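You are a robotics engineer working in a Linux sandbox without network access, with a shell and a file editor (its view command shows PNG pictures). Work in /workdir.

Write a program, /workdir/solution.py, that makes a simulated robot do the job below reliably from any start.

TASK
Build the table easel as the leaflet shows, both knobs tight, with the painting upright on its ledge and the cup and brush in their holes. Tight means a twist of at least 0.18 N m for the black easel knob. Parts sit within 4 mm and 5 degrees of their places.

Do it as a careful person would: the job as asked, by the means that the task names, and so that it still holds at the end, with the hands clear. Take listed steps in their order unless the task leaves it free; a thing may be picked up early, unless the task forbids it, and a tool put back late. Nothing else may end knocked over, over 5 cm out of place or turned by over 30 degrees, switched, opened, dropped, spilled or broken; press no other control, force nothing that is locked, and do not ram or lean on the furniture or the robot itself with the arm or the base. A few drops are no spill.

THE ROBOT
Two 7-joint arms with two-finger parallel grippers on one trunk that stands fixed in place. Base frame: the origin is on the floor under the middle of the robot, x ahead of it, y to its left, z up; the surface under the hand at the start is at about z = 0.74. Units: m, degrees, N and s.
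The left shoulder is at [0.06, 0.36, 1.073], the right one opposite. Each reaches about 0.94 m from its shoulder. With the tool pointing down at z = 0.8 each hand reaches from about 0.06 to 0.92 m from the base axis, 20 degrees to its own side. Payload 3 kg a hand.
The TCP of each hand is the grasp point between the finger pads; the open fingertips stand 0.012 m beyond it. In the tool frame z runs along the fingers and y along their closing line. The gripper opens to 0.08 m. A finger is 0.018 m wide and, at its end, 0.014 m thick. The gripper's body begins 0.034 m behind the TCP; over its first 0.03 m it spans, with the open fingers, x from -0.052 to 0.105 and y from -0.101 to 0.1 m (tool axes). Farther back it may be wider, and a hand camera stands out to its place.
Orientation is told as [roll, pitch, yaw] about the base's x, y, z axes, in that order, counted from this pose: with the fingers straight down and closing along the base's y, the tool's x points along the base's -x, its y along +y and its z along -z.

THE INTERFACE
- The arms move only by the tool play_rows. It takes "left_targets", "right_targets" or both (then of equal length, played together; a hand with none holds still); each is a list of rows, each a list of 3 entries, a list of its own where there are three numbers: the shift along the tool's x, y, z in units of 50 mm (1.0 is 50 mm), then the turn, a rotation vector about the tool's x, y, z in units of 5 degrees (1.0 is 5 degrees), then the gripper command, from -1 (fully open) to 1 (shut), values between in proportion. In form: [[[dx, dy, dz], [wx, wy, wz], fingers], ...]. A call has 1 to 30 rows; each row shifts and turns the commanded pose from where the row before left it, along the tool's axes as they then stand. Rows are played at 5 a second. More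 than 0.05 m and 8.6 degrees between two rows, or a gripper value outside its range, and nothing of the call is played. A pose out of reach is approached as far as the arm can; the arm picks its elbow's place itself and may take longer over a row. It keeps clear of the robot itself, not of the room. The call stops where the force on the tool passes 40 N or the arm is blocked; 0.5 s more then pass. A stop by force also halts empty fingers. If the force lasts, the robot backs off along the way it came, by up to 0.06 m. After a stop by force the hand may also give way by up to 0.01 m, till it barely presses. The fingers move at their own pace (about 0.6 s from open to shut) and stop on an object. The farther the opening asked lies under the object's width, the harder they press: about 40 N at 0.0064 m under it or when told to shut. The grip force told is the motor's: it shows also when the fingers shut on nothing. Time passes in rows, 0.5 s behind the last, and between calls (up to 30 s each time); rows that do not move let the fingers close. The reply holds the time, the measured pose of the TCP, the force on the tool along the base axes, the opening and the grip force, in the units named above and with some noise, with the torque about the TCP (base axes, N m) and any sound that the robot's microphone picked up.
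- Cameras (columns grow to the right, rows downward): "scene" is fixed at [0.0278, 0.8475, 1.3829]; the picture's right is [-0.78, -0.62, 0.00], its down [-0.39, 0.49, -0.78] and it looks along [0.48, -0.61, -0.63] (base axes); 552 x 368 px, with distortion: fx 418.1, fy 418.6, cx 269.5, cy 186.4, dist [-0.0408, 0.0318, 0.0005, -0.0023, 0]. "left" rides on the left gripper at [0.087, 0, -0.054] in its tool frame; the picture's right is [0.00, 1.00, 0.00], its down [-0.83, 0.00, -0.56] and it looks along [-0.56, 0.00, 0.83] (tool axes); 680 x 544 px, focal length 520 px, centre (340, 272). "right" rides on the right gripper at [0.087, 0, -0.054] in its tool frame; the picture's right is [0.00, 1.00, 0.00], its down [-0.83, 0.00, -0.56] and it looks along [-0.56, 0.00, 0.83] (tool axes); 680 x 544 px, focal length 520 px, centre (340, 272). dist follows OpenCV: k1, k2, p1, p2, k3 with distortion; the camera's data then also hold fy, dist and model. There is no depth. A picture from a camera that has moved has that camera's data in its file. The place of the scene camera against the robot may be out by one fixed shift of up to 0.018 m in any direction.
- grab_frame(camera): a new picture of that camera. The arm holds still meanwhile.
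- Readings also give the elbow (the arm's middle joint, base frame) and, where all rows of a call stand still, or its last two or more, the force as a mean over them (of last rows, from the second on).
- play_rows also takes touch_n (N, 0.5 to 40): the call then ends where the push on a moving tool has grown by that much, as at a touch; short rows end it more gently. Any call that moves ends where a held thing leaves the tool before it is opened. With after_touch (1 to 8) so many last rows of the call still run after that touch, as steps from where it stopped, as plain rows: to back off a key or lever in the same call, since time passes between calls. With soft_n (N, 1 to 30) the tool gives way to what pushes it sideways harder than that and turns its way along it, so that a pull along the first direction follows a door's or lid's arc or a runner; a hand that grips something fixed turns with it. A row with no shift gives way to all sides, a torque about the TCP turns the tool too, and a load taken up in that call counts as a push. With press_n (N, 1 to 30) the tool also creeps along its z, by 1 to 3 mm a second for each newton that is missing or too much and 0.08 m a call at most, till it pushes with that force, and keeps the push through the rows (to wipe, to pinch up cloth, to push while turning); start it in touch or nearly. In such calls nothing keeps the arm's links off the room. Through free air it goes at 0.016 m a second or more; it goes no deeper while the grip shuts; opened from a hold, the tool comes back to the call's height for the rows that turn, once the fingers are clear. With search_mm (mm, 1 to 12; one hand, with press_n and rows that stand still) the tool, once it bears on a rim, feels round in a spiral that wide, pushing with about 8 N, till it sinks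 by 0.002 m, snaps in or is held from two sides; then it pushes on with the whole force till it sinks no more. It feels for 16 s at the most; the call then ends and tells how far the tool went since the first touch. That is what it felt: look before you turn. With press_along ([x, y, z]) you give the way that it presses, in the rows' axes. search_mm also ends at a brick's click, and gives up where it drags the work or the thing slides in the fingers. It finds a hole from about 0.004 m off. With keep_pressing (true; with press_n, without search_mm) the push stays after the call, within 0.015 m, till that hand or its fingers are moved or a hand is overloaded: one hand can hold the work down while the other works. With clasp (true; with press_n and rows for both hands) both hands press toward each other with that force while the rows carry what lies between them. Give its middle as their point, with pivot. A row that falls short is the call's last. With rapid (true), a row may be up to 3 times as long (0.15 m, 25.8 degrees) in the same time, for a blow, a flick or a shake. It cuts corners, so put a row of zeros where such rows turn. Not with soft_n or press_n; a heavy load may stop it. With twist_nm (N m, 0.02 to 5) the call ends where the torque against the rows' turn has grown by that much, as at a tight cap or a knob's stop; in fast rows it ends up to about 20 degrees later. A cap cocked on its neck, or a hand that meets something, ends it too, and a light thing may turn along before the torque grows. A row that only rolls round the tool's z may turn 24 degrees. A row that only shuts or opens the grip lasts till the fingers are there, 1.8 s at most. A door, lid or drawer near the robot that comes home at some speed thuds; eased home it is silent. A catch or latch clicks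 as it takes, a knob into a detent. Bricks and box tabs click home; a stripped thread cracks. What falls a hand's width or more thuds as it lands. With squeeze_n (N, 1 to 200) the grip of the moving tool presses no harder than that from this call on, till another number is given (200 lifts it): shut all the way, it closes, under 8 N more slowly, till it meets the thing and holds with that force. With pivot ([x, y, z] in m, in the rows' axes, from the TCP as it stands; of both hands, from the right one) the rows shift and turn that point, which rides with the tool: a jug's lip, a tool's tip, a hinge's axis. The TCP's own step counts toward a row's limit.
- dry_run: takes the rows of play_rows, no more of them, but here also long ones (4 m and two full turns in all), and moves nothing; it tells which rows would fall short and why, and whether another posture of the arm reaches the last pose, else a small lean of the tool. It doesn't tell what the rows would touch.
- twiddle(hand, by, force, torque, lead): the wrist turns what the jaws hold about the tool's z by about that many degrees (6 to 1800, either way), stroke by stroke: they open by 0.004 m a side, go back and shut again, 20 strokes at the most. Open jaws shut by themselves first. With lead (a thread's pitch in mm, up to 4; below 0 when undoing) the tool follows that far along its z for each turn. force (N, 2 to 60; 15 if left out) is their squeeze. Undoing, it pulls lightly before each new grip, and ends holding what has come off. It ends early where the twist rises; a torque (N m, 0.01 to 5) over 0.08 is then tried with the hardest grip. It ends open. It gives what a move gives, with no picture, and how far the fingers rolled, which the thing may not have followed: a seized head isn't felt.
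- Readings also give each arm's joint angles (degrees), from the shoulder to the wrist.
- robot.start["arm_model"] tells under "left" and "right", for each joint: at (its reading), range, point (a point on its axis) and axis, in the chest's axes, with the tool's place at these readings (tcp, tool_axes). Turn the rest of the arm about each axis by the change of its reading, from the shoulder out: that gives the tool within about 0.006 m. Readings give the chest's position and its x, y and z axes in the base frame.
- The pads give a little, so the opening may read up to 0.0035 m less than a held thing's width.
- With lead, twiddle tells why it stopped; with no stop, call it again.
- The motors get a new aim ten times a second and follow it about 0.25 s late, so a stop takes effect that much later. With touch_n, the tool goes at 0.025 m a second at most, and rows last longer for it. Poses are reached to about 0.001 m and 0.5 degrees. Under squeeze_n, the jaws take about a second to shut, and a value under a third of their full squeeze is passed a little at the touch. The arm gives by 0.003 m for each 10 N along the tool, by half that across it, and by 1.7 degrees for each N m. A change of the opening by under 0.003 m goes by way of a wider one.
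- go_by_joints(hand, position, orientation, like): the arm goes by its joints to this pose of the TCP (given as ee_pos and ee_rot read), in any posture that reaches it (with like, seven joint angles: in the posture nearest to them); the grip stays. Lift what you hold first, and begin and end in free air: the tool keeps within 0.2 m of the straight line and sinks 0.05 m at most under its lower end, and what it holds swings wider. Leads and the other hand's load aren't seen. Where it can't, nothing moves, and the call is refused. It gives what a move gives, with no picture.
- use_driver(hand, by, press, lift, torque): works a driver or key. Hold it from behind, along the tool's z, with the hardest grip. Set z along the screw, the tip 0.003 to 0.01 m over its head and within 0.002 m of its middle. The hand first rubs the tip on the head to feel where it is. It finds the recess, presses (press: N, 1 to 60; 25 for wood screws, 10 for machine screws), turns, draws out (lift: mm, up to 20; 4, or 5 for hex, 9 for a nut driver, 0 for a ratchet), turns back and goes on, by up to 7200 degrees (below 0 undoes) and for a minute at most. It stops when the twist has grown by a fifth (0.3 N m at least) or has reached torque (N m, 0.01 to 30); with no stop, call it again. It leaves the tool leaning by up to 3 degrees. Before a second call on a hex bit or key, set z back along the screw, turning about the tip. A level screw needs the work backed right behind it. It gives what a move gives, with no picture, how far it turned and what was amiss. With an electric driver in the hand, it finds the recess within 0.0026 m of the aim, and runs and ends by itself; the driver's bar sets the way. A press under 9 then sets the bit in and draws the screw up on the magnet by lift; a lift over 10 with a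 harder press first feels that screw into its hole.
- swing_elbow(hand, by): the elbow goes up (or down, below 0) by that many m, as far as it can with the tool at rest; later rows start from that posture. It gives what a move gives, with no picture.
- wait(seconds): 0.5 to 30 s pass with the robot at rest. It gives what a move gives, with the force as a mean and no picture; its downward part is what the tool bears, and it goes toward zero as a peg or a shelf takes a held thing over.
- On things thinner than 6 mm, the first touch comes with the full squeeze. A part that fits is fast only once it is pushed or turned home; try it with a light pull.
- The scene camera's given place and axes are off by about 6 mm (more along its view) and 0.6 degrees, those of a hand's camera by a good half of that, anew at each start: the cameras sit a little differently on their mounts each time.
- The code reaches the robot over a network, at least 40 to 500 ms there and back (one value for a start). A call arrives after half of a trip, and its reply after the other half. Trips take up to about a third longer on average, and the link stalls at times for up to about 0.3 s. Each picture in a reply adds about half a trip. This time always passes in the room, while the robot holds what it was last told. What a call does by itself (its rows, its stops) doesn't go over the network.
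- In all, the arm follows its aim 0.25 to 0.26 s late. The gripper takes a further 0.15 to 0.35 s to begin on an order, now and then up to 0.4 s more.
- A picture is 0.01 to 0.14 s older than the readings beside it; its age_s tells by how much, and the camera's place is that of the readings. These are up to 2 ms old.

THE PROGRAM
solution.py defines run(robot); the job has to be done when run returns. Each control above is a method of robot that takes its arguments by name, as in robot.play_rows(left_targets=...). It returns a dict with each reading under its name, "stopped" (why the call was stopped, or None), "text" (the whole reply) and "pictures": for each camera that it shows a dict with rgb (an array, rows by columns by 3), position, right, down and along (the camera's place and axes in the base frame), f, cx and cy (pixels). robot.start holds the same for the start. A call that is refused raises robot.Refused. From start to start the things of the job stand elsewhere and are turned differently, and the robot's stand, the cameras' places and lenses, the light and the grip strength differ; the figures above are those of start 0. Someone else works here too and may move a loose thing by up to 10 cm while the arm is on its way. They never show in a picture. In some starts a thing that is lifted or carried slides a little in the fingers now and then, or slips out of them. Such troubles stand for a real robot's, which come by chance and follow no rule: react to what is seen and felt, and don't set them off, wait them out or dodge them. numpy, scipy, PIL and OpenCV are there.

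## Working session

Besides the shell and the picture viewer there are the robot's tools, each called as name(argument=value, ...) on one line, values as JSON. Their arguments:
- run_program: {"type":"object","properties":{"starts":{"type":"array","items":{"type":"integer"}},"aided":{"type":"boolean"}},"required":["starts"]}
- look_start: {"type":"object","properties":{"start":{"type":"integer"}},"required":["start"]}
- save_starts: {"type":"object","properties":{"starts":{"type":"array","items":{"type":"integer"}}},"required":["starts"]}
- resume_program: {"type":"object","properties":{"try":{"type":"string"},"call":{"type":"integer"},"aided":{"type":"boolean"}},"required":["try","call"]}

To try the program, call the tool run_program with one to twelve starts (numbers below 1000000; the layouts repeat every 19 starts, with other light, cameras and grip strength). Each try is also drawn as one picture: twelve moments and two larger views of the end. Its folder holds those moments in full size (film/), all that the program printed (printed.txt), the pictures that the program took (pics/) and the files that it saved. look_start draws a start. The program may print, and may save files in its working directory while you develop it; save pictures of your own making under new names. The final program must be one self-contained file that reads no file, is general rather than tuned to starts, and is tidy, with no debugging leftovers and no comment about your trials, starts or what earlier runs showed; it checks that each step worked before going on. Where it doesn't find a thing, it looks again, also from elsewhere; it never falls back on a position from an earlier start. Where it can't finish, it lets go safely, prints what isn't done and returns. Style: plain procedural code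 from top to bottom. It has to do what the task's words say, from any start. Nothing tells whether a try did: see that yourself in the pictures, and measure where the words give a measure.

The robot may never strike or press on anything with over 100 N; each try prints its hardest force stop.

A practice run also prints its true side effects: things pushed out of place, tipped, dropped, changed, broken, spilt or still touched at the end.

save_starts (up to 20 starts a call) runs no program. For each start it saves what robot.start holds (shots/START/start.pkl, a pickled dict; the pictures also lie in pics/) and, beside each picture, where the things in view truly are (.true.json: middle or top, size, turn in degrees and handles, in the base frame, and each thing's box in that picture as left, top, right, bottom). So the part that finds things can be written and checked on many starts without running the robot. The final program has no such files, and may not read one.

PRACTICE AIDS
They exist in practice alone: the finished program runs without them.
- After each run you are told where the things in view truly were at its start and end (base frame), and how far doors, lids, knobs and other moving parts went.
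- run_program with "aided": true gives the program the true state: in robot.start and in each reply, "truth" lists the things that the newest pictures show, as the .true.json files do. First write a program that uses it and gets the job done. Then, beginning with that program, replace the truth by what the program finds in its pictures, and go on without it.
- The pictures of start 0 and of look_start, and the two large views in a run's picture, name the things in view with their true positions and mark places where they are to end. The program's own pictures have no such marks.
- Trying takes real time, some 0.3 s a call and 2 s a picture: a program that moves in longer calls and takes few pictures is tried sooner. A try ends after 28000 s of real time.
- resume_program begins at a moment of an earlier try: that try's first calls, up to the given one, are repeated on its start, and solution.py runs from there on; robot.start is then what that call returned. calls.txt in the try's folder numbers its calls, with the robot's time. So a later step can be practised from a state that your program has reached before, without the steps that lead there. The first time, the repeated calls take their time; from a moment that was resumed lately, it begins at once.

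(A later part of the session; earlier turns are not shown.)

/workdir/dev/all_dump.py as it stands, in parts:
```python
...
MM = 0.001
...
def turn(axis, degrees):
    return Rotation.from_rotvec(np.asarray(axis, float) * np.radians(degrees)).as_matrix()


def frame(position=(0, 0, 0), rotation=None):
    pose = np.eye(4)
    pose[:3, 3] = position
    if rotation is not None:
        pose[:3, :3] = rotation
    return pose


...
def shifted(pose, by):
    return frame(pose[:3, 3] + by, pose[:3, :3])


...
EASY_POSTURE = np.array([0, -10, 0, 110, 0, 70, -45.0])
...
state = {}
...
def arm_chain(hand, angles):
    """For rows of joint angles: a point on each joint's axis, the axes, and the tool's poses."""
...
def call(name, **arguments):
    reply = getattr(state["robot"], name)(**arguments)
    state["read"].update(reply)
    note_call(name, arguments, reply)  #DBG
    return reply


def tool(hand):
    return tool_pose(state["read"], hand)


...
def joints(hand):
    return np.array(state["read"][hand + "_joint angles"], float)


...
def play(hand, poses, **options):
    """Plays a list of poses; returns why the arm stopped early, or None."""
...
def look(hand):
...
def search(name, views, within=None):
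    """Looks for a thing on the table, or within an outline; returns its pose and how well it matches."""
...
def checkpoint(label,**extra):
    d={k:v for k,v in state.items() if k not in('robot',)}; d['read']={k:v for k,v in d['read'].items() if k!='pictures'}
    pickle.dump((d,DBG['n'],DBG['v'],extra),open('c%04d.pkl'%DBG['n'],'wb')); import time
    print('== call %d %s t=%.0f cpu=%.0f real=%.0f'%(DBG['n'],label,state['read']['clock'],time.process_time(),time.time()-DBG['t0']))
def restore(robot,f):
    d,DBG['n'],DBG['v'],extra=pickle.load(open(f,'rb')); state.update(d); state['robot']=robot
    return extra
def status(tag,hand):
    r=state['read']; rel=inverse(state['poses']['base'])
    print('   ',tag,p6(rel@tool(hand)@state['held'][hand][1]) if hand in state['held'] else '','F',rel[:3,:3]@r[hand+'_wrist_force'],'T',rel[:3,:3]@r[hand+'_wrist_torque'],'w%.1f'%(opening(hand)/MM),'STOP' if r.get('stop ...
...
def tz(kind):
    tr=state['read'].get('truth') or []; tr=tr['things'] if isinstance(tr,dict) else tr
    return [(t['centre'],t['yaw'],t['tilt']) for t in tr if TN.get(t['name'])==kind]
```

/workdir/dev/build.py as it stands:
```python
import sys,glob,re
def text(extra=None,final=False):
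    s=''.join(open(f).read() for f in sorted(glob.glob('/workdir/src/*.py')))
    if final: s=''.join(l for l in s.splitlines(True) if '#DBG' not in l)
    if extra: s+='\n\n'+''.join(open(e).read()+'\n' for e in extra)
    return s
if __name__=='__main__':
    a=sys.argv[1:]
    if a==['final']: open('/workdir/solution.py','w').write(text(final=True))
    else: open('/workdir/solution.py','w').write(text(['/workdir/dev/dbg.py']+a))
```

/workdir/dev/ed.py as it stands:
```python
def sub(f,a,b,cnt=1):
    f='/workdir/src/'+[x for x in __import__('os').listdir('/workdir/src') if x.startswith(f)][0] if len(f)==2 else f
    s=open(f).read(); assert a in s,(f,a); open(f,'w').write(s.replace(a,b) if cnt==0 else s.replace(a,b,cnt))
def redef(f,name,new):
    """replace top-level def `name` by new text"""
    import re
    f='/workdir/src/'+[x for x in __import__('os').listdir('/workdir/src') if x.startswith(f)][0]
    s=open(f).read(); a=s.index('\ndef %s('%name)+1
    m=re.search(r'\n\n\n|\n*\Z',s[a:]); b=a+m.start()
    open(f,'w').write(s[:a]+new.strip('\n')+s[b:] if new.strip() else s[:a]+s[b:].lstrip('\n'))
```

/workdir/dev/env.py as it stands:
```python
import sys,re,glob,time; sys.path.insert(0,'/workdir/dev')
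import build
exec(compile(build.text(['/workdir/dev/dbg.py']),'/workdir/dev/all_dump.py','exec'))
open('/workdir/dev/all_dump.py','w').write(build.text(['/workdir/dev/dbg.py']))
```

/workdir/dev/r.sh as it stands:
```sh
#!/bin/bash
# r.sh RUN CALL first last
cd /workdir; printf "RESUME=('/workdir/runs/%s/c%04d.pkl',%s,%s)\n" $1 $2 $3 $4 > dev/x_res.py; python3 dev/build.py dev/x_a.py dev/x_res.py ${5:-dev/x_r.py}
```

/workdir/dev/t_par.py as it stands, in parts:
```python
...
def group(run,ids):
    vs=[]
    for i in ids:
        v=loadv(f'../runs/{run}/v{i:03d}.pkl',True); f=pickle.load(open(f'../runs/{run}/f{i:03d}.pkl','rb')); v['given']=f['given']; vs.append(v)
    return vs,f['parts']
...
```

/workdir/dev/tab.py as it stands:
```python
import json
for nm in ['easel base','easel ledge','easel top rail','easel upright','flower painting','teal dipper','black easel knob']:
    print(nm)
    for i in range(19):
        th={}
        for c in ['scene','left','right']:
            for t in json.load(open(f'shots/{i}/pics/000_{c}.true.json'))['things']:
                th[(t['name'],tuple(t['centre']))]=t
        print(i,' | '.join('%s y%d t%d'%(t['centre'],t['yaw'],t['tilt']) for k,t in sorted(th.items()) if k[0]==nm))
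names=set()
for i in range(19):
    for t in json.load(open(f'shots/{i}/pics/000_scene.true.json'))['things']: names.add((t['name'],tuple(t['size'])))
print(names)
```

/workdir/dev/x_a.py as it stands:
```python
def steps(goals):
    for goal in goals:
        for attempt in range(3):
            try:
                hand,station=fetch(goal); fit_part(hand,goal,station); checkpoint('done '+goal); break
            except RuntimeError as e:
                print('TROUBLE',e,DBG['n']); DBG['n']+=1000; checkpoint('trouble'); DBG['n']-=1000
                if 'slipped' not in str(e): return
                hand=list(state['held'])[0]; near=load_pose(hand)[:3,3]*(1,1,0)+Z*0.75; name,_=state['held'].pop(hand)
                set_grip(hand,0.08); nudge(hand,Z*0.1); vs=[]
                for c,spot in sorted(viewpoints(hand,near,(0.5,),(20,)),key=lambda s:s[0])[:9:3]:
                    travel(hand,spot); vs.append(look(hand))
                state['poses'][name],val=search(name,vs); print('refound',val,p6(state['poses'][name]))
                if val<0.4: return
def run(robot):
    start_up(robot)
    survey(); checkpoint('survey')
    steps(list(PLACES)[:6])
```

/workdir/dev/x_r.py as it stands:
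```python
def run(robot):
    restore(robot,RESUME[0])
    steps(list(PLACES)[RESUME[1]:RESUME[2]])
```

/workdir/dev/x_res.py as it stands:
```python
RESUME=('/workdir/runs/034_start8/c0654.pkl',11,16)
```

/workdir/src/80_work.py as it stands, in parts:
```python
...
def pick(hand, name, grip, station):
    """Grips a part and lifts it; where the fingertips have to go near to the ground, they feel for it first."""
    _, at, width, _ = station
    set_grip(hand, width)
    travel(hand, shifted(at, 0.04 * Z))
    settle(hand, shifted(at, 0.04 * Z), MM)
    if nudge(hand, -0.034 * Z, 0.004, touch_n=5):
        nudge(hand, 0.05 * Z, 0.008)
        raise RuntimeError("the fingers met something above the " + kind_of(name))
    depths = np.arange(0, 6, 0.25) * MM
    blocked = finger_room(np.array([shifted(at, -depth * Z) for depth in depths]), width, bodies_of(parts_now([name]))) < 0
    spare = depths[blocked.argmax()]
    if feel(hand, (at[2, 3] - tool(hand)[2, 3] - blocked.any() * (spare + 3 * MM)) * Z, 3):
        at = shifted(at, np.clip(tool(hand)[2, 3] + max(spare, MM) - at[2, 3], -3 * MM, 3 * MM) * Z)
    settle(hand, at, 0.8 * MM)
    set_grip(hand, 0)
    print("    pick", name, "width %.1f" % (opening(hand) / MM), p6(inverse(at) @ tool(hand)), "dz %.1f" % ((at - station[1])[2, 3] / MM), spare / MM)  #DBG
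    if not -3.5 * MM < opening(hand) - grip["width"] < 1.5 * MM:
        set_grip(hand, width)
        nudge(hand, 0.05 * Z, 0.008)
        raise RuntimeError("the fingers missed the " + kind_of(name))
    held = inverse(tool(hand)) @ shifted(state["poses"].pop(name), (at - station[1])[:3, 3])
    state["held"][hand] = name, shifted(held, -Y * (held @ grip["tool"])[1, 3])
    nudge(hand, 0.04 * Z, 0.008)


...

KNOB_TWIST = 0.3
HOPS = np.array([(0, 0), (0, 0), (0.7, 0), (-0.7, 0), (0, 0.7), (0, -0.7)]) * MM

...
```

```bash
cd /workdir; for d in runs/*; do echo "$d $(stat -c '%w | %y' $d/printed.txt | cut -c12-19,47-56) $(stat -c '%y' $d/log.txt 2>/dev/null| cut -c12-19) first=$(ls -tr --time-style=+%T -l $d | awk 'NR==2{print $6}') $(tail -1 $d/calls.txt | cut -c1-60)"; done; cat runs/038_start8/printed.txt | cut -c1-220
```

```text
runs/002_start1   first=12:59:12 
runs/003_start0 12:59:1222 07:51:3  first=00:00:00 
runs/004_start0 12:59:1222 07:52:2  first=00:00:00 14 14.8 s grab_frame
runs/005_start0 12:59:1222 07:54:3  first=00:00:00 85 89.0 s grab_frame
runs/006_start0 12:59:3122 07:59:4  first=00:00:00 79 110.8 s play_rows
runs/007_start0 12:59:3122 08:06:0  first=00:00:00 202 251.5 s play_rows
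runs/008_start1 12:59:3122 08:12:2  first=00:00:00 19 20.0 s grab_frame
runs/008_start10 12:59:3122 08:12:2  first=00:00:00 19 21.6 s grab_frame
runs/008_start2 12:59:3122 08:12:2  first=00:00:00 19 20.5 s grab_frame
runs/008_start3 12:59:3122 08:12:2  first=00:00:00 19 26.3 s grab_frame
runs/009_start0 12:59:3122 08:21:3 08:22:05 first=00:00:00 19 30.5 s grab_frame
runs/009_start1 12:59:3122 08:22:2 08:22:55 first=00:00:00 19 35.6 s grab_frame
runs/009_start10 12:59:3122 08:21:3 08:22:09 first=00:00:00 19 35.1 s grab_frame
runs/009_start13 12:59:3122 08:21:3 08:22:12 first=00:00:00 19 37.5 s grab_frame
runs/009_start14 12:59:3122 08:21:5 08:22:31 first=00:00:00 19 33.0 s grab_frame
runs/009_start18 12:59:3122 08:21:5 08:22:37 first=00:00:00 19 38.6 s grab_frame
runs/009_start2 12:59:3122 08:21:3 08:22:09 first=00:00:00 19 34.1 s grab_frame
runs/009_start3 12:59:3122 08:22:2 08:22:57 first=00:00:00 19 37.4 s grab_frame
runs/009_start4 12:59:3122 08:21:5 08:22:31 first=00:00:00 19 32.3 s grab_frame
runs/009_start5 12:59:3122 08:21:5 08:22:33 first=00:00:00 19 37.2 s grab_frame
runs/009_start7 12:59:3122 08:22:2 08:22:53 first=00:00:00 19 33.9 s grab_frame
runs/009_start8 12:59:3122 08:22:2 08:22:55 first=00:00:00 19 35.0 s grab_frame
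runs/010_start2 13:16:5422 13:19:2 13:19:25 first=00:00:00 93 182.8 s grab_frame
runs/011_start2 13:21:1522 13:23:3 13:23:37 first=00:00:00 110 219.3 s wait
runs/012_start2 13:25:0122 13:27:2 13:27:25 first=00:00:00 231 351.1 s play_rows
runs/013_start2 13:28:2022 13:28:5 13:28:50 first=00:00:00 127 239.4 s grab_frame
runs/014_start2 13:29:4322 13:30:3 13:30:32 first=00:00:00 147 266.8 s wait
runs/015_start2 13:33:0722 13:34:2 13:34:29 first=00:00:00 52 131.5 s play_rows
runs/016_start2 13:35:2122 13:36:4 13:36:46 first=00:00:00 64 148.3 s grab_frame
runs/017_start5 13:37:5222 13:40:1 13:40:15 first=00:00:00 54 160.8 s play_rows
runs/017_start8 13:37:5322 13:41:0 13:41:01 first=00:00:00 89 197.4 s play_rows
runs/018_start8 13:42:5022 13:48:0 13:48:09 first=00:00:00 81 265.7 s play_rows
runs/019_start5 13:50:2222 13:52:5 13:52:52 first=00:00:00 93 245.8 s play_rows
runs/019_start8 13:50:2222 13:53:1 13:53:17 first=00:00:00 102 266.6 s play_rows
runs/020_start8 13:54:1922 13:58:4 13:58:43 first=00:00:00 152 386.8 s play_rows
runs/021_start8 13:59:3822 14:01:2 14:01:26 first=00:00:00 166 430.8 s play_rows
runs/022_start8 14:02:2122 14:05:0 14:05:05 first=00:00:00 308 604.6 s play_rows
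runs/023_start8 14:06:4022 14:08:2 14:08:03 first=00:00:00 191 490.1 s go_by_joints
runs/024_start8 14:09:1622 14:12:3 14:12:32 first=00:00:00 294 713.9 s play_rows
runs/025_start8 14:14:1422 14:16:2 14:16:28 first=00:00:00 293 702.0 s play_rows
runs/026_start8 14:17:5322 14:18:0 14:18:04 first=00:00:00 262 628.4 s dry_run
runs/027_start8 14:19:1222 14:22:3 14:22:34 first=00:00:00 373 756.3 s dry_run
runs/028_start8 14:23:4922 14:24:1 14:24:13 first=00:00:00 272 650.6 s play_rows
runs/029_start8 14:29:5522 14:31:3 14:31:04 first=00:00:00 292 699.8 s play_rows
runs/030_start8 14:40:2922 14:45:5 14:45:52 first=00:00:00 449 1022.7 s grab_frame
runs/031_start8 14:52:0322 15:03:3 15:03:29 first=00:00:00 537 1227.2 s play_rows
runs/032_start8 15:05:5522 15:16:1 15:16:10 first=00:00:00 732 1540.1 s grab_frame
runs/033_start8 15:23:3422 15:32:4 15:32:42 first=00:00:00 796 1622.5 s play_rows
runs/034_start8 15:47:4422 15:53:4 15:53:46 first=00:00:00 714 1529.3 s play_rows
runs/035_start8 15:55:5422 16:11:1 16:11:11 first=00:00:00 700 1817.1 s grab_frame
runs/036_start8 16:23:1122 16:29:5 16:29:59 first=00:00:00 731 1711.6 s play_rows
runs/037_start8 16:39:1522 16:48:2 16:48:22 first=00:00:00 828 1680.9 s play_rows
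runs/038_start8 16:53:3622 17:03:5 17:03:51 first=00:00:00 942 1932.3 s grab_frame
    view 105 48 doubt 0.83
    view 106 47 doubt 0.72
    look_at knob 2 0.83 [ 1.25  1.13  2.04  7.26 -0.67 -0.36]
  plan 2.4 knob 2 left [  0.   0.  18. 180.   0. 180.]  drop 0
    pick knob 2 width 26.9 [-0.06 -0.01  0.19 -0.14 -0.14  0.11] dz 0.4 2.5
    anchor 107 0.66 0.73 [ 1.36  0.38 -0.24] [ 2.96 -2.97  0.4   0.98  0.72  0.38]
    anchor 108 0.66 0.87 [ 1.36  0.38 -0.24] [ 0.12  0.44  0.37 -0.16  0.1   0.02]
    stud 0.57 [ 0.25  0.03 -0.52 -0.33 -0.94  0.39]
    load knob 2 0.78 [ 1.25 -1.14 -0.02 -0.37  0.43 -0.  ] [0.32 0.06 0.24 0.28 0.31 0.01]
    stud [0. 0.] [-90.65  22.58 223.08  -0.65  -0.4   50.42] F [-0.3  -1.08 -0.  ] T [ 0.04  0.05 -0.01] w26.9 STOP
== call 691 caught t=1499 cpu=4 real=70
    TRUE knob left [-2.43 -0.12  6.  ] yaw -73.0 tilt 1 base err [ 0.22 -0.91  0.19]
== call 693 done knob left t=1502 cpu=4 real=72
    view 109 40 doubt 0.82
    view 110 39 doubt 0.72
    look_at knob 1 0.82 [ 0.32 -0.51  0.71 -0.77 -0.12  0.01]
  plan 8.2 knob 1 left [  0.   0.  17. 180. -35.   0.] relay drop 0
    pick knob 1 width 26.2 [-0.03  0.28 -0.28  0.07  0.14  0.26] dz 0.1 1.0
    put_down knob 1 [-1.46  0.71  0.42 -0.15  0.26 -0.01]
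== call 716 relay knob right t=1555 cpu=20 real=139
    view 111 49 doubt 0.82
    view 112 48 doubt 0.72
    look_at knob 1 0.91 [ 0.95 -1.03 -0.18  2.46 -0.98 -0.04]
  plan 0.6 knob 1 left [  0.   0.  15. 180.   0. 180.]  drop 0
    pick knob 1 width 27.3 [-0.09  0.25  0.75  0.01  0.08  0.32] dz -0.4 1.75
    anchor 113 0.70 0.87 [-0.77 -0.28 -0.18] [-1.1   0.05 -0.22 -0.05 -0.25  0.21]
    anchor 114 0.70 0.71 [-0.77 -0.28 -0.18] [-0.77  0.22 -0.29  0.19 -0.4   0.41]
    stud 0.73 [ 0.16 -0.49  0.6  -0.11 -0.36  0.01]
    load knob 1 0.71 [ 0.31  0.91 -2.3   0.45 -2.91 -0.01] [0.29 0.06 0.2  0.3  0.38 0.01]
    stud [0. 0.] [ 88.55  22.31 223.49  -0.01   0.4   25.22] F [-0.13 -0.29  0.2 ] T [-0.   -0.04 -0.02] w27.3 STOP
== call 748 caught t=1612 cpu=22 real=209
    TRUE knob right [0.29 0.48 6.  ] yaw 3.0 tilt 0 base err [-0.57 -1.13  0.01]
== call 750 done knob right t=1614 cpu=22 real=211
    view 115 47 doubt 0.69
    view 116 46 doubt 0.34
    look_at painting 0.98 [ 0.21 -0.68  0.31 -0.27 -0.22  0.12]
  plan 0.0 painting right [  0.    0.  153.5 180.    0.    0. ]  drop 0
    pick painting width 3.1 [-0.3   0.06  0.25 -0.31 -0.02 -0.41] dz 0.0 0.0
    view 117 7 doubt 3.01
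    view 118 6 doubt 2.26
    view 119 5 doubt 1.98
    anchor 117 0.79 0.82 [ 0.49 -0.83  0.39] [-0.11  0.28  0.23  0.23 -0.01  0.1 ]
    anchor 118 0.79 0.86 [ 0.49 -0.83  0.39] [ 0.55 -0.71 -1.2   1.25 -0.01  0.01]
    anchor 119 0.79 0.82 [ 0.49 -0.83  0.39] [ 0.74  1.    0.66  0.19 -0.11  0.16]
    load painting 0.89 [-2.33  2.33  1.07  0.1  -0.37 -0.1 ] [0.16 0.33 0.09 0.57 0.12 0.19]
    hop [0. 0.] [  0.59 -13.35  83.15  -3.92   0.29  -0.14] F [-0.09  0.11 -0.2 ] T [-0.   -0.02 -0.  ] w3.1 
    home [  0.51 -12.54  79.3   -4.12   0.19  -0.05] F [-0.37 -0.67  3.8 ] T [-0.13 -0.04  0.02] w3.1 
    view 120 64 doubt 1.45
    view 121 63 doubt 0.24
    anchor 120 0.69 0.81 [-1.31  1.34 -0.19] [ 0.89 -0.28  0.03 -0.09  1.    0.27]
    anchor 121 0.69 0.74 [-1.31  1.34 -0.19] [ 0.25  0.05  0.62 -0.26 -0.05  0.12]
    refit painting placed 0.92 [ 0.98  1.67 -0.36 -4.18 -0.45 -0.34]
    TRUE painting placed [1.82 6.6  0.18] yaw 0.0 tilt 8 base err [-1.33 -0.55  0.22]
== call 798 done painting placed t=1701 cpu=27 real=322
    view 122 54 doubt 3.75
    view 123 53 doubt 0.80
    look_at brush 0.88 [-0.03 -0.3   0.   -0.4   0.6  -0.  ]
  plan 0.0 brush right [  0.   0. 124. 180.   0.   0.]  drop 0
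    pick brush width 8.2 [-0.05 -0.32 -0.29 -0.15  0.17 -0.6 ] dz 0.0 0.0
    view 124 12 doubt 2.88
    view 125 11 doubt 1.20
    view 126 10 doubt 1.20
    anchor 124 0.67 0.83 [ 1.86 -0.38 -0.09] [-0.23 -0.1  -0.21 -0.03 -0.16  0.04]
    anchor 125 0.67 0.74 [ 1.86 -0.38 -0.09] [-1.02  2.25  2.02  0.21  0.47 -0.28]
    anchor 126 0.67 0.73 [ 1.86 -0.38 -0.09] [-0.53  0.62  0.07  0.66  0.71 -0.3 ]
    load brush 0.91 [ 0.91 -0.52  0.01  0.03 -1.32 -0.01] [0.32 0.27 3.   0.22 0.23 1.5 ]
    hop [0. 0.] [-95.2  -62.01  19.68  -0.27  -0.14  44.98] F [-1.28  0.32 -0.8 ] T [-0.01  0.01 -0.04] w8.1 
    slide [-95.42 -62.33  10.69  -0.2    0.13  44.98] F [ 0.53  0.25 -0.4 ] T [-0.02 -0.02 -0.01] w8.2 
    home [-95.26 -62.32   6.59  -0.16   0.27  44.98] F [ 0.47 -0.34 -0.  ] T [0.01 0.04 0.05] w8.1 STOP
    view 127 61 doubt 1.63
    view 128 60 doubt 1.20
    view 129 59 doubt 1.20
    anchor 127 0.70 0.74 [-1.25  0.21  0.18] [ 0.27  0.95 -0.64  0.09 -0.   -0.25]
    anchor 128 0.70 0.86 [-1.25  0.21  0.18] [-0.24  0.58  0.43  0.34  0.27  0.01]
    anchor 129 0.70 0.82 [-1.25  0.21  0.18] [-0.22  0.27 -0.86  0.35  0.12 -0.12]
    refit brush placed 0.80 [-0.49 -0.62  0.59 -0.63  0.09 44.79]
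    TRUE brush placed [0.24 0.02 0.  ] yaw -45.0 tilt 0 base err [-0.74 -0.77  0.31]
== call 848 done brush placed t=1784 cpu=32 real=429
    view 130 53 doubt 1.11
    view 131 52 doubt 1.06
    look_at cup 0.85 [0.41 0.7  0.34 1.39 0.75 0.01]
  plan 0.3 cup right [  0.   0.  32. 180.  20.   0.]  drop 0
    pick cup width 38.9 [-0.3   0.27  0.08 -0.43 -0.1  -0.14] dz 0.0 0.0
    view 132 18 doubt 2.09
    view 133 17 doubt 1.17
    view 134 16 doubt 0.98
    anchor 132 0.64 0.85 [ 1.06 -0.24  0.18] [ 0.25  0.54  0.46  0.2   0.28 -0.08]
    anchor 133 0.64 0.83 [ 1.06 -0.24  0.18] [-0.23  1.05  1.29 -0.12 -0.14 -0.13]
    anchor 134 0.64 0.82 [ 1.06 -0.24  0.18] [-1.12 -0.52  0.43  0.22  0.12 -0.14]
    load cup 0.94 [ 0.93  1.09 -0.92 -0.75  2.17  0.69] [0.23 0.28 0.14 0.7  0.78 1.35]
    hop [0. 0.] [ 79.58 -59.23  23.57  -0.11   0.35 -15.53] F [-0.08 -0.8  -0.3 ] T [-0.03  0.   -0.01] w38.9 STOP
    hop [0. 0.] [ 79.78 -59.25  23.87  -0.11   0.35 -15.53] F [ 0.68 -0.26 -1.1 ] T [-0.01  0.02  0.  ] w38.9 STOP
    hop [0.7 0. ] [ 81.26 -58.24  26.27  -0.02   0.4  -15.53] F [0.03 0.3  0.7 ] T [ 0.02  0.02 -0.02] w38.9 STOP
    hop [-0.7  0. ] [ 79.25 -58.24  25.77  -0.02   0.4  -15.53] F [ 0.12  0.19 -1.2 ] T [-0.   -0.    0.01] w38.9 STOP
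    hop [0.  0.7] [ 79.55 -57.27  26.07  -0.02   0.4  -15.53] F [-0.12  0.82 -0.5 ] T [-0.02 -0.01 -0.01] w38.9 STOP
    hop [ 0.  -0.7] [ 80.12 -59.88  23.17  -0.11   0.35 -15.53] F [-0.73 -0.33 -0.6 ] T [-0.01 -0.01 -0.01] w38.9 STOP
    view 135 18 doubt 2.21
    view 136 17 doubt 1.17
    view 137 16 doubt 1.00
    anchor 135 0.66 0.68 [ 0.23 -0.2   0.03] [-0.05  0.4   1.25 -0.29  0.48  0.12]
    anchor 136 0.66 0.82 [ 0.23 -0.2   0.03] [-0.65  1.3   0.97 -0.09 -0.12 -0.17]
    anchor 137 0.66 0.79 [ 0.23 -0.2   0.03] [-0.47 -0.15  0.37  0.3  -0.01 -0.14]
    load cup 0.92 [-1.58 -1.41  0.29  1.37 -2.68 -1.18] [0.31 0.29 0.12 0.64 0.58 1.36]
    hop [0. 0.] [ 80.72 -57.98  20.9    0.17  -0.12 -14.96] F [-0.39  0.14 -1.  ] T [ 0.   -0.06 -0.03] w38.9 
    home [ 79.89 -57.19  17.2    0.17  -0.12 -14.96] F [0.83 1.32 1.5 ] T [-0.04 -0.05 -0.01] w38.9 STOP
    view 138 57 doubt 1.22
    view 139 56 doubt 0.76
    anchor 138 0.76 0.83 [-1.56  1.13 -0.39] [ 0.15 -0.83  0.71 -0.41 -0.07 -0.08]
    anchor 139 0.76 0.86 [-1.56  1.13 -0.39] [-0.07 -0.85  1.19 -0.22 -0.05 -0.04]
    refit cup placed 0.96 [ -0.8   -0.2   -0.02  -0.35   0.14 -14.57]
    TRUE cup placed [0.32 0.78 0.  ] yaw 23.0 tilt 0 base err [-0.95 -0.06  0.13]
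== call 942 done cup placed t=1932 cpu=42 real=614stat: cannot statx 'runs/002_start1/printed.txt': No such file or directory
tail: cannot open 'runs/002_start1/calls.txt' for reading: No such file or directory
tail: cannot open 'runs/003_start0/calls.txt' for reading: No such file or directory
```

```bash
cd /workdir; for r in 010 011 012 013 014 015 016; do echo "--- $r"; grep -n -i "left the tool\|slip" runs/${r}_start2/log.txt | cut -c1-250; grep -i "pick \|load \|TROUBLE\|refound\|== call" runs/${r}_start2/printed.txt | cut -c1-170; done; for r in 017_start5 019_start5; do echo "--- $r"; grep -i "pick \|load \|TROUBLE\|refound\|== call" runs/$r/printed.txt | cut -c1-170; done
```

```text
--- 010
== call 40 survey t=106 cpu=17
    pick upright 2 False width 23.8 [-0.07  0.28  0.15  0.1  -0.08  0.35]
== call 52 fetched t=136 cpu=18
    load upright 2 0.73 [-2.23 -0.49  0.3  -1.67 -4.97 -0.81] [0.19 0.03 0.09 0.16 0.11 0.11]
    load upright 2 0.80 [ 0.34  0.71 -0.57  0.25  0.29  0.12] [0.19 0.03 0.08 0.17 0.07 0.12]
    load upright 2 0.74 [-1.39 -0.44  0.2  -0.86  0.16 -0.57] [0.2  0.03 0.08 0.17 0.09 0.12]
    load upright 2 0.75 [ 0.62 -0.04  0.35  0.25 -0.38  0.31] [0.2  0.03 0.08 0.17 0.08 0.12]
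    load upright 2 0.75 [-0.57 -0.01 -0.31 -0.31  0.3  -0.22] [0.2  0.03 0.09 0.16 0.08 0.11]
== call 90 lined t=180 cpu=20
    in tool [ -75.11   21.57  203.41 -179.94   55.18   -2.75] load [-83.83  22.    28.04   0.03  -0.3    0.14] F [ 0.82 -0.22  0.3 ] T [0.06 0.01 0.  ] w23.8 by as much a
    load upright 2 0.72 [ 0.71  0.11  0.13  0.17 -0.74 -0.09] [0.21 0.03 0.09 0.17 0.08 0.13]
    end tool [ -75.11   21.54  203.41 -179.95   55.19   -2.76] load [-85.77  22.5   27.52   0.24   0.43   0.05] F [ 0.82 -0.22  0.3 ] T [0.06 0.01 0.  ] w23.8  []
== call 93 in t=182 cpu=20
--- 011
    up tool [-75.92  22.49 210.01 179.86  55.18  -2.85] load [-84.65  22.56  34.64  -0.08  -0.29   0.2 ] F [-0.62  0.14 -0.  ] T [ 0.01 -0.01 -0.01] w23.9  []
== call 103 multi t=207 cpu=4
    aside tool [-76.3   -9.89 209.56 179.95  55.19  -2.78] load [-83.84 -10.03  32.6    0.16   0.12  -2.56] F [ 0.33  0.74 -0.6 ] T [-0.    0.01 -0.02] w23.9  []
    feel tool [ -75.06   -9.06  203.47 -179.95   55.19   -2.28] load [-82.59  -9.09  26.5    0.21   0.12  -2.14] F [ 0.17  0.32 -0.1 ] T [ 0.01 -0.03 -0.04] w23.9 by as m
    wait tool [ -75.81   -9.63  203.47 -179.95   55.19   -2.28] load [-83.34  -9.66  26.5    0.21   0.12  -2.14] F [ 0.56  0.46 -0.5 ] T [ 0.   -0.02  0.03] w23.9  []
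    feel tool [ -75.68   -9.92  203.47 -179.85   55.19   -2.28] load [-83.21  -9.76  26.5    0.27   0.12  -2.22] F [-0.17  0.79 -0.2 ] T [ 0.04  0.02 -0.01] w23.9 by as m
    wait tool [ -75.67  -10.02  203.47 -179.85   55.29   -2.28] load [-83.5   -9.85  26.51   0.27   0.22  -2.22] F [-0.02  0.2  -0.1 ] T [-0.    0.02  0.  ] w23.9  []
    feel tool [-74.89  -9.75 203.27 179.95  55.29  -2.38] load [-82.74  -9.94  26.31   0.16   0.22  -2.16] F [ 0.13 -0.29  0.2 ] T [-0.02  0.05 -0.01] w23.9 by as much as
    wait tool [ -74.89   -9.75  203.27 -179.95   55.29   -2.38] load [-82.73  -9.75  26.31   0.21   0.22  -2.24] F [-0.18 -0.22  1.1 ] T [-0.    0.03  0.01] w23.9  []
--- 012
--- 013
    hop tool [-77.04  22.7  198.81 179.94  55.19  -0.09] load [-84.56  22.18  21.84   0.15   0.12   0.14] F [-0.82 -0.88 -0.7 ] T [ 0.03  0.04 -0.01] w23.9  []
    in tool [-77.66  22.95 195.11 179.84  55.19  -0.19] load [-85.18  22.26  18.14   0.1    0.12   0.12] F [ 0.12 -0.19 -0.6 ] T [-0.    0.01  0.01] w23.9  []
    in tool [-77.63  22.76 190.81 179.84  55.19  -0.19] load [-85.15  22.06  13.84   0.1    0.12   0.12] F [ 0.47 -0.76 -0.3 ] T [-0.05 -0.01  0.01] w23.9  []
    in tool [-77.33  22.89 185.91 179.84  55.19  -0.19] load [-84.85  22.2    8.94   0.1    0.12   0.12] F [ 0.08  0.21 -0.1 ] T [-0.06  0.    0.01] w23.9  []
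    in tool [-77.22  22.8  183.31 179.94  55.19  -0.19] load [-84.74  22.3    6.34   0.15   0.12   0.04] F [-0.26 -0.53  3.6 ] T [-0.03  0.02  0.02] w23.9  []
    in tool [ -77.3    22.6   183.41 -179.96   55.19   -0.09] load [-84.82  22.26   6.44   0.21   0.12   0.06] F [-0.44  0.36  0.8 ] T [ 0.05 -0.02  0.  ] w23.9 by as muc
    press 5 tool [ -77.18   22.41  183.31 -179.86   55.19    0.01] load [-84.7   22.25   6.34   0.27   0.12   0.08] F [-0.5   0.95  3.5 ] T [ 0.07 -0.03 -0.03] w23.9  []
    press 10 tool [ -77.19   22.51  183.31 -179.96   55.19   -0.09] load [-84.71  22.17   6.34   0.21   0.12   0.06] F [ 0.83 -0.43  7.6 ] T [0.03 0.04 0.06] w23.9  []
    press 15 tool [ -77.37   22.29  183.31 -179.86   55.19    0.01] load [-84.89  22.13   6.34   0.27   0.12   0.08] F [ 0.9   0.77 14.1 ] T [0.06 0.02 0.  ] w23.9  []
    press 25 tool [ -75.91   21.73  181.31 -179.86   55.29    0.11] load [-83.73  21.55   4.36   0.27   0.22   0.18] F [ 0.73  1.35 22.5 ] T [ 0.04  0.07 -0.02] w23.9  []
    load upright 2 0.94 [-1.75 -1.09  0.39  0.31  0.09  0.1 ] [0.14 0.03 0.12 0.24 0.07 0.16]
    meas tool [ -76.06   21.94  181.31 -179.85   55.29    0.04] load [-84.91  23.2    5.56   0.36   0.12  -0.2 ] F [ 0.73  1.35 22.5 ] T [ 0.04  0.07 -0.02] w23.9  []
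    pull tool [ -76.6    22.29  181.41 -179.85   55.29   -0.06] load [-85.44  23.57   5.66   0.36   0.12  -0.3 ] F [-0.06 -0.51  2.  ] T [-0.02 -0.    0.01] w23.9 by as m
    down tool [ -77.85   22.78  181.71 -179.95   55.19   -0.36] load [-86.39  23.91   5.94   0.3    0.02  -0.52] F [-1.13  0.3  -0.6 ] T [ 0.01 -0.01  0.  ] w23.9 by as m
== call 127 placed t=239 cpu=2
--- 014
    grip tool [-77.51  24.05 180.61 179.95  55.19  -0.45] load [-85.36  23.93   5.83   0.25   0.05  -0.46] F [-0.18 -0.22  0.1 ] T [-0.02  0.05  0.01] w23.8  []
    side tool [-77.83  26.33 181.31 178.55  55.09  -1.54] load [-85.42  23.76   6.54  -0.55  -0.04  -0.41] F [ 1.21 -3.3  -0.1 ] T [-0.5  -0.03  0.05] w23.8  []
    side tool [ -77.93   23.1   181.81 -179.95   55.09   -0.35] load [-85.47  23.16   7.02   0.31  -0.05  -0.44] F [ 0.61 -0.04  0.  ] T [-0.01 -0.05  0.01] w23.8  []
    side tool [ -77.55   20.13  181.51 -178.95   55.19    0.45] load [-85.4   21.92   6.74   0.88   0.05  -0.46] F [ 0.08  2.42 -0.7 ] T [ 0.34  0.01 -0.01] w23.8  []
    side tool [-77.79  22.71 181.31 179.85  55.19  -0.55] load [-85.64  22.43   6.53   0.19   0.05  -0.48] F [ 0.45 -0.56  0.3 ] T [-0.06 -0.01 -0.02] w23.8  []
    pull tool [-78.13  23.08 183.11 179.75  55.09  -0.65] load [-85.68  22.62   8.32   0.14  -0.05  -0.5 ] F [ 0.02 -0.2  -0.  ] T [-0.11 -0.04  0.02] w23.8  []
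    pull tool [-77.28  23.66 183.91 179.55  55.19  -0.75] load [-85.14  22.85   9.14   0.02   0.05  -0.43] F [-0.74 -0.67 -1.  ] T [-0.17  0.03  0.04] w23.8  []
    pull tool [-77.33  23.05 184.61 179.65  55.19  -0.65] load [-85.18  22.41   9.83   0.08   0.05  -0.41] F [-0.01 -1.01  0.4 ] T [-0.12  0.01  0.03] w23.8  []
    pull tool [-78.1   22.68 187.01 179.95  55.09  -0.45] load [-85.65  22.56  12.22   0.25  -0.05  -0.46] F [ 0.53 -0.35  0.9 ] T [-0.02 -0.07 -0.02] w23.8  []
    pull tool [-77.63  23.02 188.41 179.85  55.19  -0.55] load [-85.49  22.73  13.63   0.19   0.05  -0.48] F [0.49 0.15 0.2 ] T [-0.1  -0.01  0.04] w23.8  []
--- 015
85:52 play_rows {'left_targets': 30} -> stopped in row 7 (left hand): the held thing left the tool; the commanded pose is now the measured one
== call 40 survey t=103 cpu=17
    pick upright 2 False width 23.6 [-0.51  0.79 -0.06 -0.   -0.19 -0.11]
--- 016
8:48 play_rows {'left_targets': 5} -> stopped in row 5 (left hand): the held thing left the tool; the commanded pose is now the measured one
     tool [   8.06  418.57   69.33 -179.34  -29.97 -175.07] load [-169.73  401.71   62.63  -92.19  -86.65  -82.37] F [-0.21  0.08 -0.5 ] T [-0.02 -0.04  0.03] w23.7  []
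     tool [   7.96  418.56   69.33 -179.34  -29.97 -175.07] load [-169.83  401.72   62.58  -91.85  -86.59  -82.71] F [ 0.92 -0.22 -0.2 ] T [ 0.   -0.05 -0.  ] w23.7  []
     tool [   7.96  418.56   69.33 -179.34  -29.97 -175.07] load [-169.83  401.81   62.52  -90.76  -86.1   -83.8 ] F [ 0.18 -0.79 -1.  ] T [ 0.01 -0.04  0.  ] w23.7  []
--- 017_start5
== call 39 survey t=111 cpu=18
    pick upright 1 False width 23.8 [ 0.33 -0.22  0.12  0.06  0.04  0.07]
TROUBLE the right hand did not arrive: out of reach 54
--- 019_start5
== call 39 survey t=111 cpu=18
    pick upright 2 False width 23.5 [ 0.02  0.13 -1.33  0.03  0.12  0.08]
    load upright 2 0.98 [-0.23  0.96 -0.05  0.46  0.04  0.23] [0.15 0.09 0.09 0.2  0.06 0.12]
    hop [0. 0.] tool [-75.78  23.26 200.01 179.99  59.9    0.12] load [-85.3   22.25  21.1   -0.01   0.08  -0.44] F [ 1.36 -0.4  -1.1 ] T [ 0.03 -0.07 -0.01] w23.5  []
    slide tool [-75.79  23.49 189.51 179.89  60.    -0.08] load [-85.62  22.33  10.62  -0.06   0.18  -0.55] F [ 1.54 -0.71 -0.2 ] T [-0.02 -0.01  0.05] w23.5  []
    home tool [-75.32  22.83 185.61 179.99  60.     0.02] load [-85.15  21.83   6.72  -0.01   0.18  -0.54] F [0.58 0.06 0.7 ] T [ 0.03 -0.   -0.  ] w23.5 by as much as wa
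== call 72 done upright left t=189 cpu=21
    pick upright 1 False width 23.6 [-0.25 -0.95  0.33  0.04  0.3   0.12]
== call 88 relay upright right t=237 cpu=26
TROUBLE no clear way for the left hand 93
```

```bash
cd /workdir; python3 - <<'E'
import re
for run,lo in (('038_start8',654),('030_start8',253),('024_start8',0)):
    L=[l.split() for l in open(f'runs/{run}/calls.txt') if l[0].isdigit()]
    logs={}
    for l in open(f'runs/{run}/log.txt'):
        if l[0].isdigit(): logs[int(l.split()[0])]=l
    t0=None; acc={}
    for l in L:
        n,t,name=int(l[0]),float(l[1]),l[3]
        if t0 is not None and n in logs:
            k=name
            if name=='play_rows':
                m=re.search(r"targets': (\d+)",logs[n]); r=int(m.group(1)) if m else -1
                k+=' touch' if 'touch_n' in logs[n] else ' 1row' if r==1 else ' <=5' if r<=5 else ' long'
                if k.endswith('long'): acc.setdefault('rows',[0,0]); acc['rows'][0]+=r; acc['rows'][1]+=r*.2
            a=acc.setdefault(k,[0,0]); a[0]+=1; a[1]+=t-t0
        t0=t
    print(run,{k:(v[0],round(v[1])) for k,v in acc.items()})
E
```

```text
038_start8 {'dry_run': (51, 41), 'rows': (868, 174), 'play_rows long': (56, 217), 'grab_frame': (35, 8), 'play_rows 1row': (84, 102), 'play_rows touch': (31, 78), 'wait': (4, 8), 'play_rows <=5': (27, 35)}
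030_start8 {'dry_run': (43, 50), 'rows': (852, 170), 'play_rows long': (47, 207), 'go_by_joints': (3, 7), 'grab_frame': (28, 6), 'play_rows 1row': (44, 58), 'play_rows touch': (22, 68), 'play_rows <=5': (9, 16)}
024_start8 {'rows': (529, 106), 'play_rows long': (30, 136), 'go_by_joints': (2, 4), 'grab_frame': (17, 4), 'play_rows 1row': (32, 39), 'play_rows touch': (15, 36), 'play_rows <=5': (9, 16)}
```

```bash
cd /workdir; cat dev/t_plan.py dev/x_survey.py; ls dev | tr '\n' ' '; python3 dev/tab.py | cut -c1-250 | head -30; tail -25 runs/035_start8/texts.txt | cut -c1-300
```

```text
from env import *
import time
def tl(P): return np.degrees(np.arccos(np.clip(-P[2,2],-1,1)))
for i in map(int,sys.argv[1:]):
    use_start(i); state['poses'],_,state['top']=pickle.load(open(f'found{i}.pkl','rb'))
    P=state['poses']
    # settle heights as a calibrated survey would give them
    for n,p in P.items():
        k=kind_of(n); low=apply(p,SHAPES[k]['corners'])[:,2].min()
        lv=[0.74] if k in('base','small_tray','long_tray','leaflet') else [0.746] if k in('slat','brace','peg','brush','painting') else [0.752] if k=='upright' else [0.74,0.746,0.752]
        p[2,3]+=min(lv,key=lambda z:abs(z-(low-0.002)))-low
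    print('start',i,p6(P['base'])[[0,1,5]].round()); t=time.time()
    for goal in PLACES:
        k=kind_of(goal); out=''
        for leg in range(3):
            names=[n for n in P if kind_of(n)==k and n not in PLACES]
            c,name,hand,grip,s,e,spot=plan(names,goal)
            if not np.isfinite(c): out+=' FAIL ends '+str({h:round(min(r[0] for r in DBG['ends'][h]),1) for h in HANDS})+str([{h:round(min(r[0] for r in st[h]),1) for h in HANDS} for st in DBG['starts'].values()]).replace('np.float64',''); name=names[0]; break
            first=c if leg==0 else first
            g=grip['tool']; out+=' | %.1f %s %s@%s w%.0f pick %.1f/t%.0f put %.1f/t%.0f%s'%(c,hand[0],name[-1],(g[:3,3]*1000).round().astype(int),grip['width']*1000,s[0],tl(s[1]),e[0],tl(e[1]),' drop%.0f'%(e[3]*1000) if e[3] else '')
            if spot is None: break
            P[name]=spot
        del P[name]; P[goal]=P['base']@PLACES[goal]['pose']
        print('  %-9s'%goal[:9],out.replace('np.float64','')) if (len(sys.argv)<3 or 'FAIL' in out or first>3.5) else 0
    print('  %.0f s'%(time.time()-t))
def run(robot):
    start_up(robot)
    for hand in HANDS: nudge(hand,Z*(1.2-tool(hand)[2,3]),0.045)
    move('right',posed((0.42,-0.45,1.2)))
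    for hand,side,spots in (('left',1,[(0.42,0.20),(0.70,0.22),(0.68,0.55),(0.42,0.58)]),('right',-1,[(0.42,-0.05),(0.70,-0.05),(0.70,-0.36),(0.42,-0.38)])):
        for x,y in spots:
            bearing=yaw_of((x-0.06,y-side*0.36))
            move(hand,eye_pose(hand,np.array([x,y,0.74]),0.58,bearing-side*160,0)); look(hand)
__pycache__ a.png all_dump.py b.png build.py c.png cal0.pkl d.png dbg.py dims.py ed.py env.py found0.pkl found1.pkl found10.pkl found13.pkl found14.pkl found18.pkl found2.pkl found3.pkl found4.pkl found5.pkl found7.pkl found8.pkl l0.png l1.png l2.png lib0.py m0.png m12.png m18.png m6.png mont.py o1.txt o2.txt r.sh t_cal.py t_cal2.py t_col.py t_d2.py t_d3.py t_dim.py t_find.py t_ik.py t_k.py t_lay.py t_map.py t_par.py t_plan.py t_q.py t_s.py t_v.py t_w2.py t_way.py t_x.py t_z2.py tab.py tile.py tj.py truth.txt tv.py tz.py x_a.py x_b.py x_k.py x_r.py x_res.py x_survey.py easel base
0 [0.592, 0.234, 0.753] y-89 t0
1 [0.559, 0.178, 0.753] y1 t0
2 [0.452, 0.136, 0.753] y-5 t0
3 [0.548, 0.237, 0.753] y-84 t0
4 [0.58, 0.14, 0.753] y-92 t0
5 [0.533, 0.145, 0.753] y25 t0
6 [0.495, 0.131, 0.753] y-87 t0
7 [0.656, 0.13, 0.753] y-84 t0
8 [0.489, 0.207, 0.753] y5 t0
9 [0.592, 0.148, 0.753] y-94 t0
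10 [0.389, 0.031, 0.753] y-85 t0
11 [0.49, 0.095, 0.753] y-90 t0
12 [0.539, 0.189, 0.753] y-97 t0
13 [0.639, 0.198, 0.753] y173 t0
14 [0.63, 0.162, 0.753] y2 t0
15 [0.642, 0.14, 0.753] y-104 t0
16 [0.535, 0.18, 0.753] y2 t0
17 [0.531, 0.146, 0.753] y-18 t0
18 [0.63, 0.248, 0.753] y162 t0
easel ledge
0 [0.607, 0.501, 0.768] y-178 t1
1 [0.615, 0.477, 0.769] y178 t0
2 [0.425, 0.423, 0.769] y-180 t0
3 [0.425, 0.754, 0.762] y164 t3
4 [0.546, 0.375, 0.769] y36 t1
5 [0.542, 0.428, 0.769] y-175 t0
6 [0.453, 0.415, 0.769] y-173 t0
7 [0.583, 0.424, 0.769] y8 t0
8 [0.447, 0.512, 0.769] y168 t1
left_ee_pos: [0.3996, 0.221, 0.9742]
left_ee_rot: [-0.4, -2.9, 179.2]
left_wrist_force: [0.0, -0.3, 0.8]
left_mean force: [-0.05, 0.0, 0.1]
left_wrist_torque: [0.01, 0.0, -0.03]
left_grip_width: 0.0418
left_gripper_force: 0.1
left_joint angles: [55.8, -26.3, -35.3, 156.1, -18.5, 50.3, -144.6]
left_elbow: [0.0516, 0.4535, 1.3855]
right_ee_pos: [0.3376, -0.6817, 1.2017]
right_ee_rot: [-0.2, 0.3, 0.5]
right_wrist_force: [0.3, -0.3, 0.6]
right_mean force: [0.15, -0.13, -0.04]
right_wrist_torque: [0.05, 0.0, 0.01]
right_grip_width: 0.0183
right_gripper_force: 0.1
right_joint angles: [-23.8, -26.4, -20.4, 124.3, -9.4, 80.8, -41.3]
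right_elbow: [-0.0192, -0.3559, 1.3902]
chest position: [0.0001, 0.0001, 1.0729]
chest axes: [[1.0, 0.0, 0.0], [0.0, 1.0, 0.0], [0.0, 0.0, 1.0]]
fingers rolled: 259.0
strokes: 4
stopped: the twist at the wrist rose to the torque asked for
## 700
taken
```

```bash
cd /workdir/dev; python3 - <<'E'
from ed import *
redef('40','set_grip','''
def set_grip(hand, width, then=()):
    state["grip"][hand] = float(np.clip(1 - width / 0.04, -1, 1))
    return play(hand, [state["aim"][hand], *then])
''')
redef('80','tighten','''
def rolled(hand, degrees):
    """Poses that roll the tool about its own axis."""
    count = int(abs(degrees) / 23) + 1
    return [state["aim"][hand] @ frame(rotation=turn(Z, degrees * (k + 1) / count)) for k in range(count)]


def run_down(hand):
    """Runs the caught knob down most of its thread, in long strokes with a light grip."""
    sense = np.sign(arm_chain(hand, joints(hand)[None])[1][0, 6] @ tool(hand)[:3, 2])
    for _ in range(KNOB_STROKES):
        back = rolled(hand, sense * (EASY_POSTURE[6] - joints(hand)[6]) - STROKE / 2)
        if set_grip(hand, 0.036, back + [shifted(back[-1], -PITCH * STROKE / 360 * Z)]) or set_grip(hand, 0.0245, rolled(hand, STROKE)):
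            raise RuntimeError("the hand was stopped while it turned the knob")
        status("stroke %s %s" % (joints(hand)[6], tz("knob")), hand)  #DBG
    set_grip(hand, 0.036, rolled(hand, -STROKE / 2))


def tighten(hand):
    """Screws on the knob between the fingers until its twist has risen; tells whether it has."""
    for _ in range(6):
        reply = call("twiddle", hand=hand, by=1800, lead=PITCH / MM, torque=KNOB_TWIST, force=40)
        state["aim"][hand] = tool(hand)
        status("twiddle %s %s" % (reply["fingers rolled"], reply["stopped"]), hand)  #DBG
        if reply["stopped"]:
            return "torque asked for" in reply["stopped"]
    return False
''')
sub('80','KNOB_TWIST = 0.3\n','KNOB_TWIST, PITCH, STROKE, KNOB_STROKES = 0.3, 1.2 * MM, 270, 7\n')
E
cat > x_t.py <<'E'
def run(robot):
    restore(robot,RESUME[0]); hand='left'
    print(state['arm'][hand]['range'])
    run_down(hand); checkpoint('run down'); look(hand); print(tz('knob'),tz('base'))
    print(tighten(hand)); checkpoint('tight'); look(hand); print(tz('knob'),tz('base'))
    for torque in (0.25,0.3,0.4,0.5,0.7):
        reply = call("twiddle", hand=hand, by=60, lead=1.2, torque=torque, force=40); state["aim"][hand] = tool(hand); look(hand); print(torque, reply["fingers rolled"], reply["stopped"], [l for l in reply["text"].split("\n") if "sound" in l], tz("knob"), tz("base"),state['read']['clock'])
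E
./r.sh 038_start8 691 0 0 dev/x_t.py
```

```text
(no output)
```

resume_program(try="038_start8", call=691, aided=true)

```text
start 8: the program ran to its end; ended at 1644 s after 28 calls; force stops 0; side effects: none; picture: runs/039_start8/film.png
truly, at the start (base frame, m): easel base middle [0.489, 0.207, 0.753], turned 5.0 degrees; easel upright middle [0.526, 0.648, 0.762], turned 5.0 degrees; easel brace middle [0.555, -0.13, 0.77], turned -90.0 degrees; red ledge peg middle [0.474, 0.026, 0.753], turned 0.0 degrees; easel upright middle [0.524, 0.596, 0.762], turned 5.0 degrees; easel brace middle [0.555, -0.175, 0.77], turned -90.0 degrees; red ledge peg middle [0.474, -0.056, 0.753], turned -180.0 degrees; easel ledge middle [0.447, 0.512, 0.769], turned 168.0 degrees; easel slat middle [0.53, -0.015, 0.765], turned -90.0 degrees; easel slat middle [0.575, -0.015, 0.765], turned -90.0 degrees; easel slat middle [0.62, -0.015, 0.765], turned -90.0 degrees; easel top rail middle [0.512, 0.428, 0.758], turned -3.0 degrees; flower painting middle [0.67, -0.015, 0.821], turned -90.0 degrees; teal dipper middle [0.537, -0.261, 0.757], turned 37.0 degrees; purple brush middle [0.66, -0.16, 0.823], turned -90.0 degrees; black easel knob middle [0.418, -0.216, 0.75], turned -127.0 degrees
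truly, at the end (base frame, m): easel base middle [0.489, 0.207, 0.753], turned 5.0 degrees; easel upright middle [0.573, 0.237, 0.855], turned -175.0 degrees; easel brace middle [0.4, 0.257, 0.776], turned 5.0 degrees; red ledge peg middle [0.391, 0.221, 0.801], turned 96.0 degrees; easel upright middle [0.403, 0.222, 0.854], turned 4.0 degrees; easel brace middle [0.569, 0.272, 0.776], turned 5.0 degrees; easel ledge middle [0.489, 0.217, 0.825], turned 5.0 degrees; easel slat middle [0.488, 0.229, 0.842], turned 5.0 degrees; easel slat middle [0.487, 0.229, 0.92], turned 5.0 degrees; easel slat middle [0.487, 0.229, 0.881], turned -175.0 degrees; easel top rail middle [0.488, 0.229, 0.95], turned 4.0 degrees; flower painting middle [0.67, -0.015, 0.821], turned -90.0 degrees; black easel knob middle [0.4, 0.222, 0.963], turned -115.0 degrees; black easel knob middle [0.676, 0.186, 0.747], turned -23.0 degrees; small parts board middle [0.535, -0.06, 0.754], turned -90.0 degrees; long parts board middle [0.517, 0.536, 0.746], turned -93.0 degrees
.16 -122.88] F [-0.81 -0.03  0.5 ] T [-0.01  0.   -0.  ] w26.8 
    stroke -179.1 [([0.397, 0.221, 0.968], 117.0, 1), ([0.676, 0.186, 0.747], -23.0, 0)] [ -88.14   22.64  219.52    0.72    0.25 -136.98] F [ 1.09 -0.1   0.9 ] T [-0.   -0.01 -0.04] w26.2 
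    stroke -179.2 [([0.397, 0.222, 0.967], -152.0, 1), ([0.676, 0.186, 0.747], -23.0, 0)] [ -88.02   24.12  219.11    0.48   -0.02 -137.18] F [0.51 0.05 0.1 ] T [ 0.01 -0.01 -0.02] w27.6 
    stroke -180.2 [([0.398, 0.221, 0.966], -64.0, 1), ([0.676, 0.186, 0.747], -23.0, 0)] [ -88.33   22.93  217.72    0.62    0.23 -138.48] F [ 0.84 -0.68 -0.4 ] T [0.06 0.08 0.02] w26.6 
    stroke -180.3 [([0.397, 0.222, 0.965], 27.0, 1), ([0.676, 0.186, 0.747], -23.0, 0)] [ -88.14   23.89  216.62    0.74    0.15 -137.98] F [ 0.53 -0.85 -0.4 ] T [ 0.04 -0.    0.  ] w27.4 
    stroke -180.5 [([0.397, 0.222, 0.965], 117.0, 1), ([0.676, 0.186, 0.747], -23.0, 0)] [ -88.29   23.31  215.92    0.74    0.16 -137.88] F [-0.06  0.41  0.8 ] T [ 0.09 -0.12 -0.  ] w26.5 
    stroke -178.8 [([0.396, 0.221, 0.964], -152.0, 1), ([0.676, 0.186, 0.747], -23.0, 0)] [ -88.48   22.64  215.32    0.5     0.3  -136.98] F [ 0.52  0.15 -0.1 ] T [ 0.09 -0.03 -0.05] w27.5 
== call 706 run down t=1554 cpu=1 real=140
[([0.401, 0.221, 0.964], -152.0, 0), ([0.676, 0.186, 0.747], -23.0, 0)] [([0.489, 0.207, 0.753], 5.0, 0)]
    twiddle 287.0 the twist at the wrist rose to the torque asked for [-89.28  24.8  215.02   0.32   0.52 -75.49] F [ 0.16 -0.42 -0.1 ] T [-0.04  0.   -0.04] w42.1 STOP
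True
== call 708 tight t=1582 cpu=2 real=189
[([0.401, 0.221, 0.963], -101.0, 0), ([0.676, 0.186, 0.747], -23.0, 0)] [([0.489, 0.207, 0.753], 5.0, 0)]
0.25 2.0 the twist at the wrist rose to the torque asked for [] [([0.401, 0.221, 0.963], -106.0, 0), ([0.676, 0.186, 0.747], -23.0, 0)] [([0.489, 0.207, 0.753], 5.0, 0)] 1595.5
0.3 2.0 the twist at the wrist rose to the torque asked for [] [([0.401, 0.221, 0.963], -106.0, 0), ([0.676, 0.186, 0.747], -23.0, 0)] [([0.489, 0.207, 0.753], 5.0, 0)] 1608.2
0.4 11.0 the twist at the wrist rose to the torque asked for [] [([0.401, 0.221, 0.963], -110.0, 0), ([0.676, 0.186, 0.747], -23.0, 0)] [([0.489, 0.207, 0.753], 5.0, 0)] 1622.0
0.5 2.0 the twist at the wrist rose to the torque asked for [] [([0.4, 0.221, 0.963], -113.0, 0), ([0.676, 0.186, 0.747], -23.0, 0)] [([0.489, 0.207, 0.753], 5.0, 0)] 1635.2
0.7 60.0 None [] [([0.4, 0.222, 0.963], -115.0, 0), ([0.676, 0.186, 0.747], -23.0, 0)] [([0.489, 0.207, 0.753], 5.0, 0)] 1643.3
```

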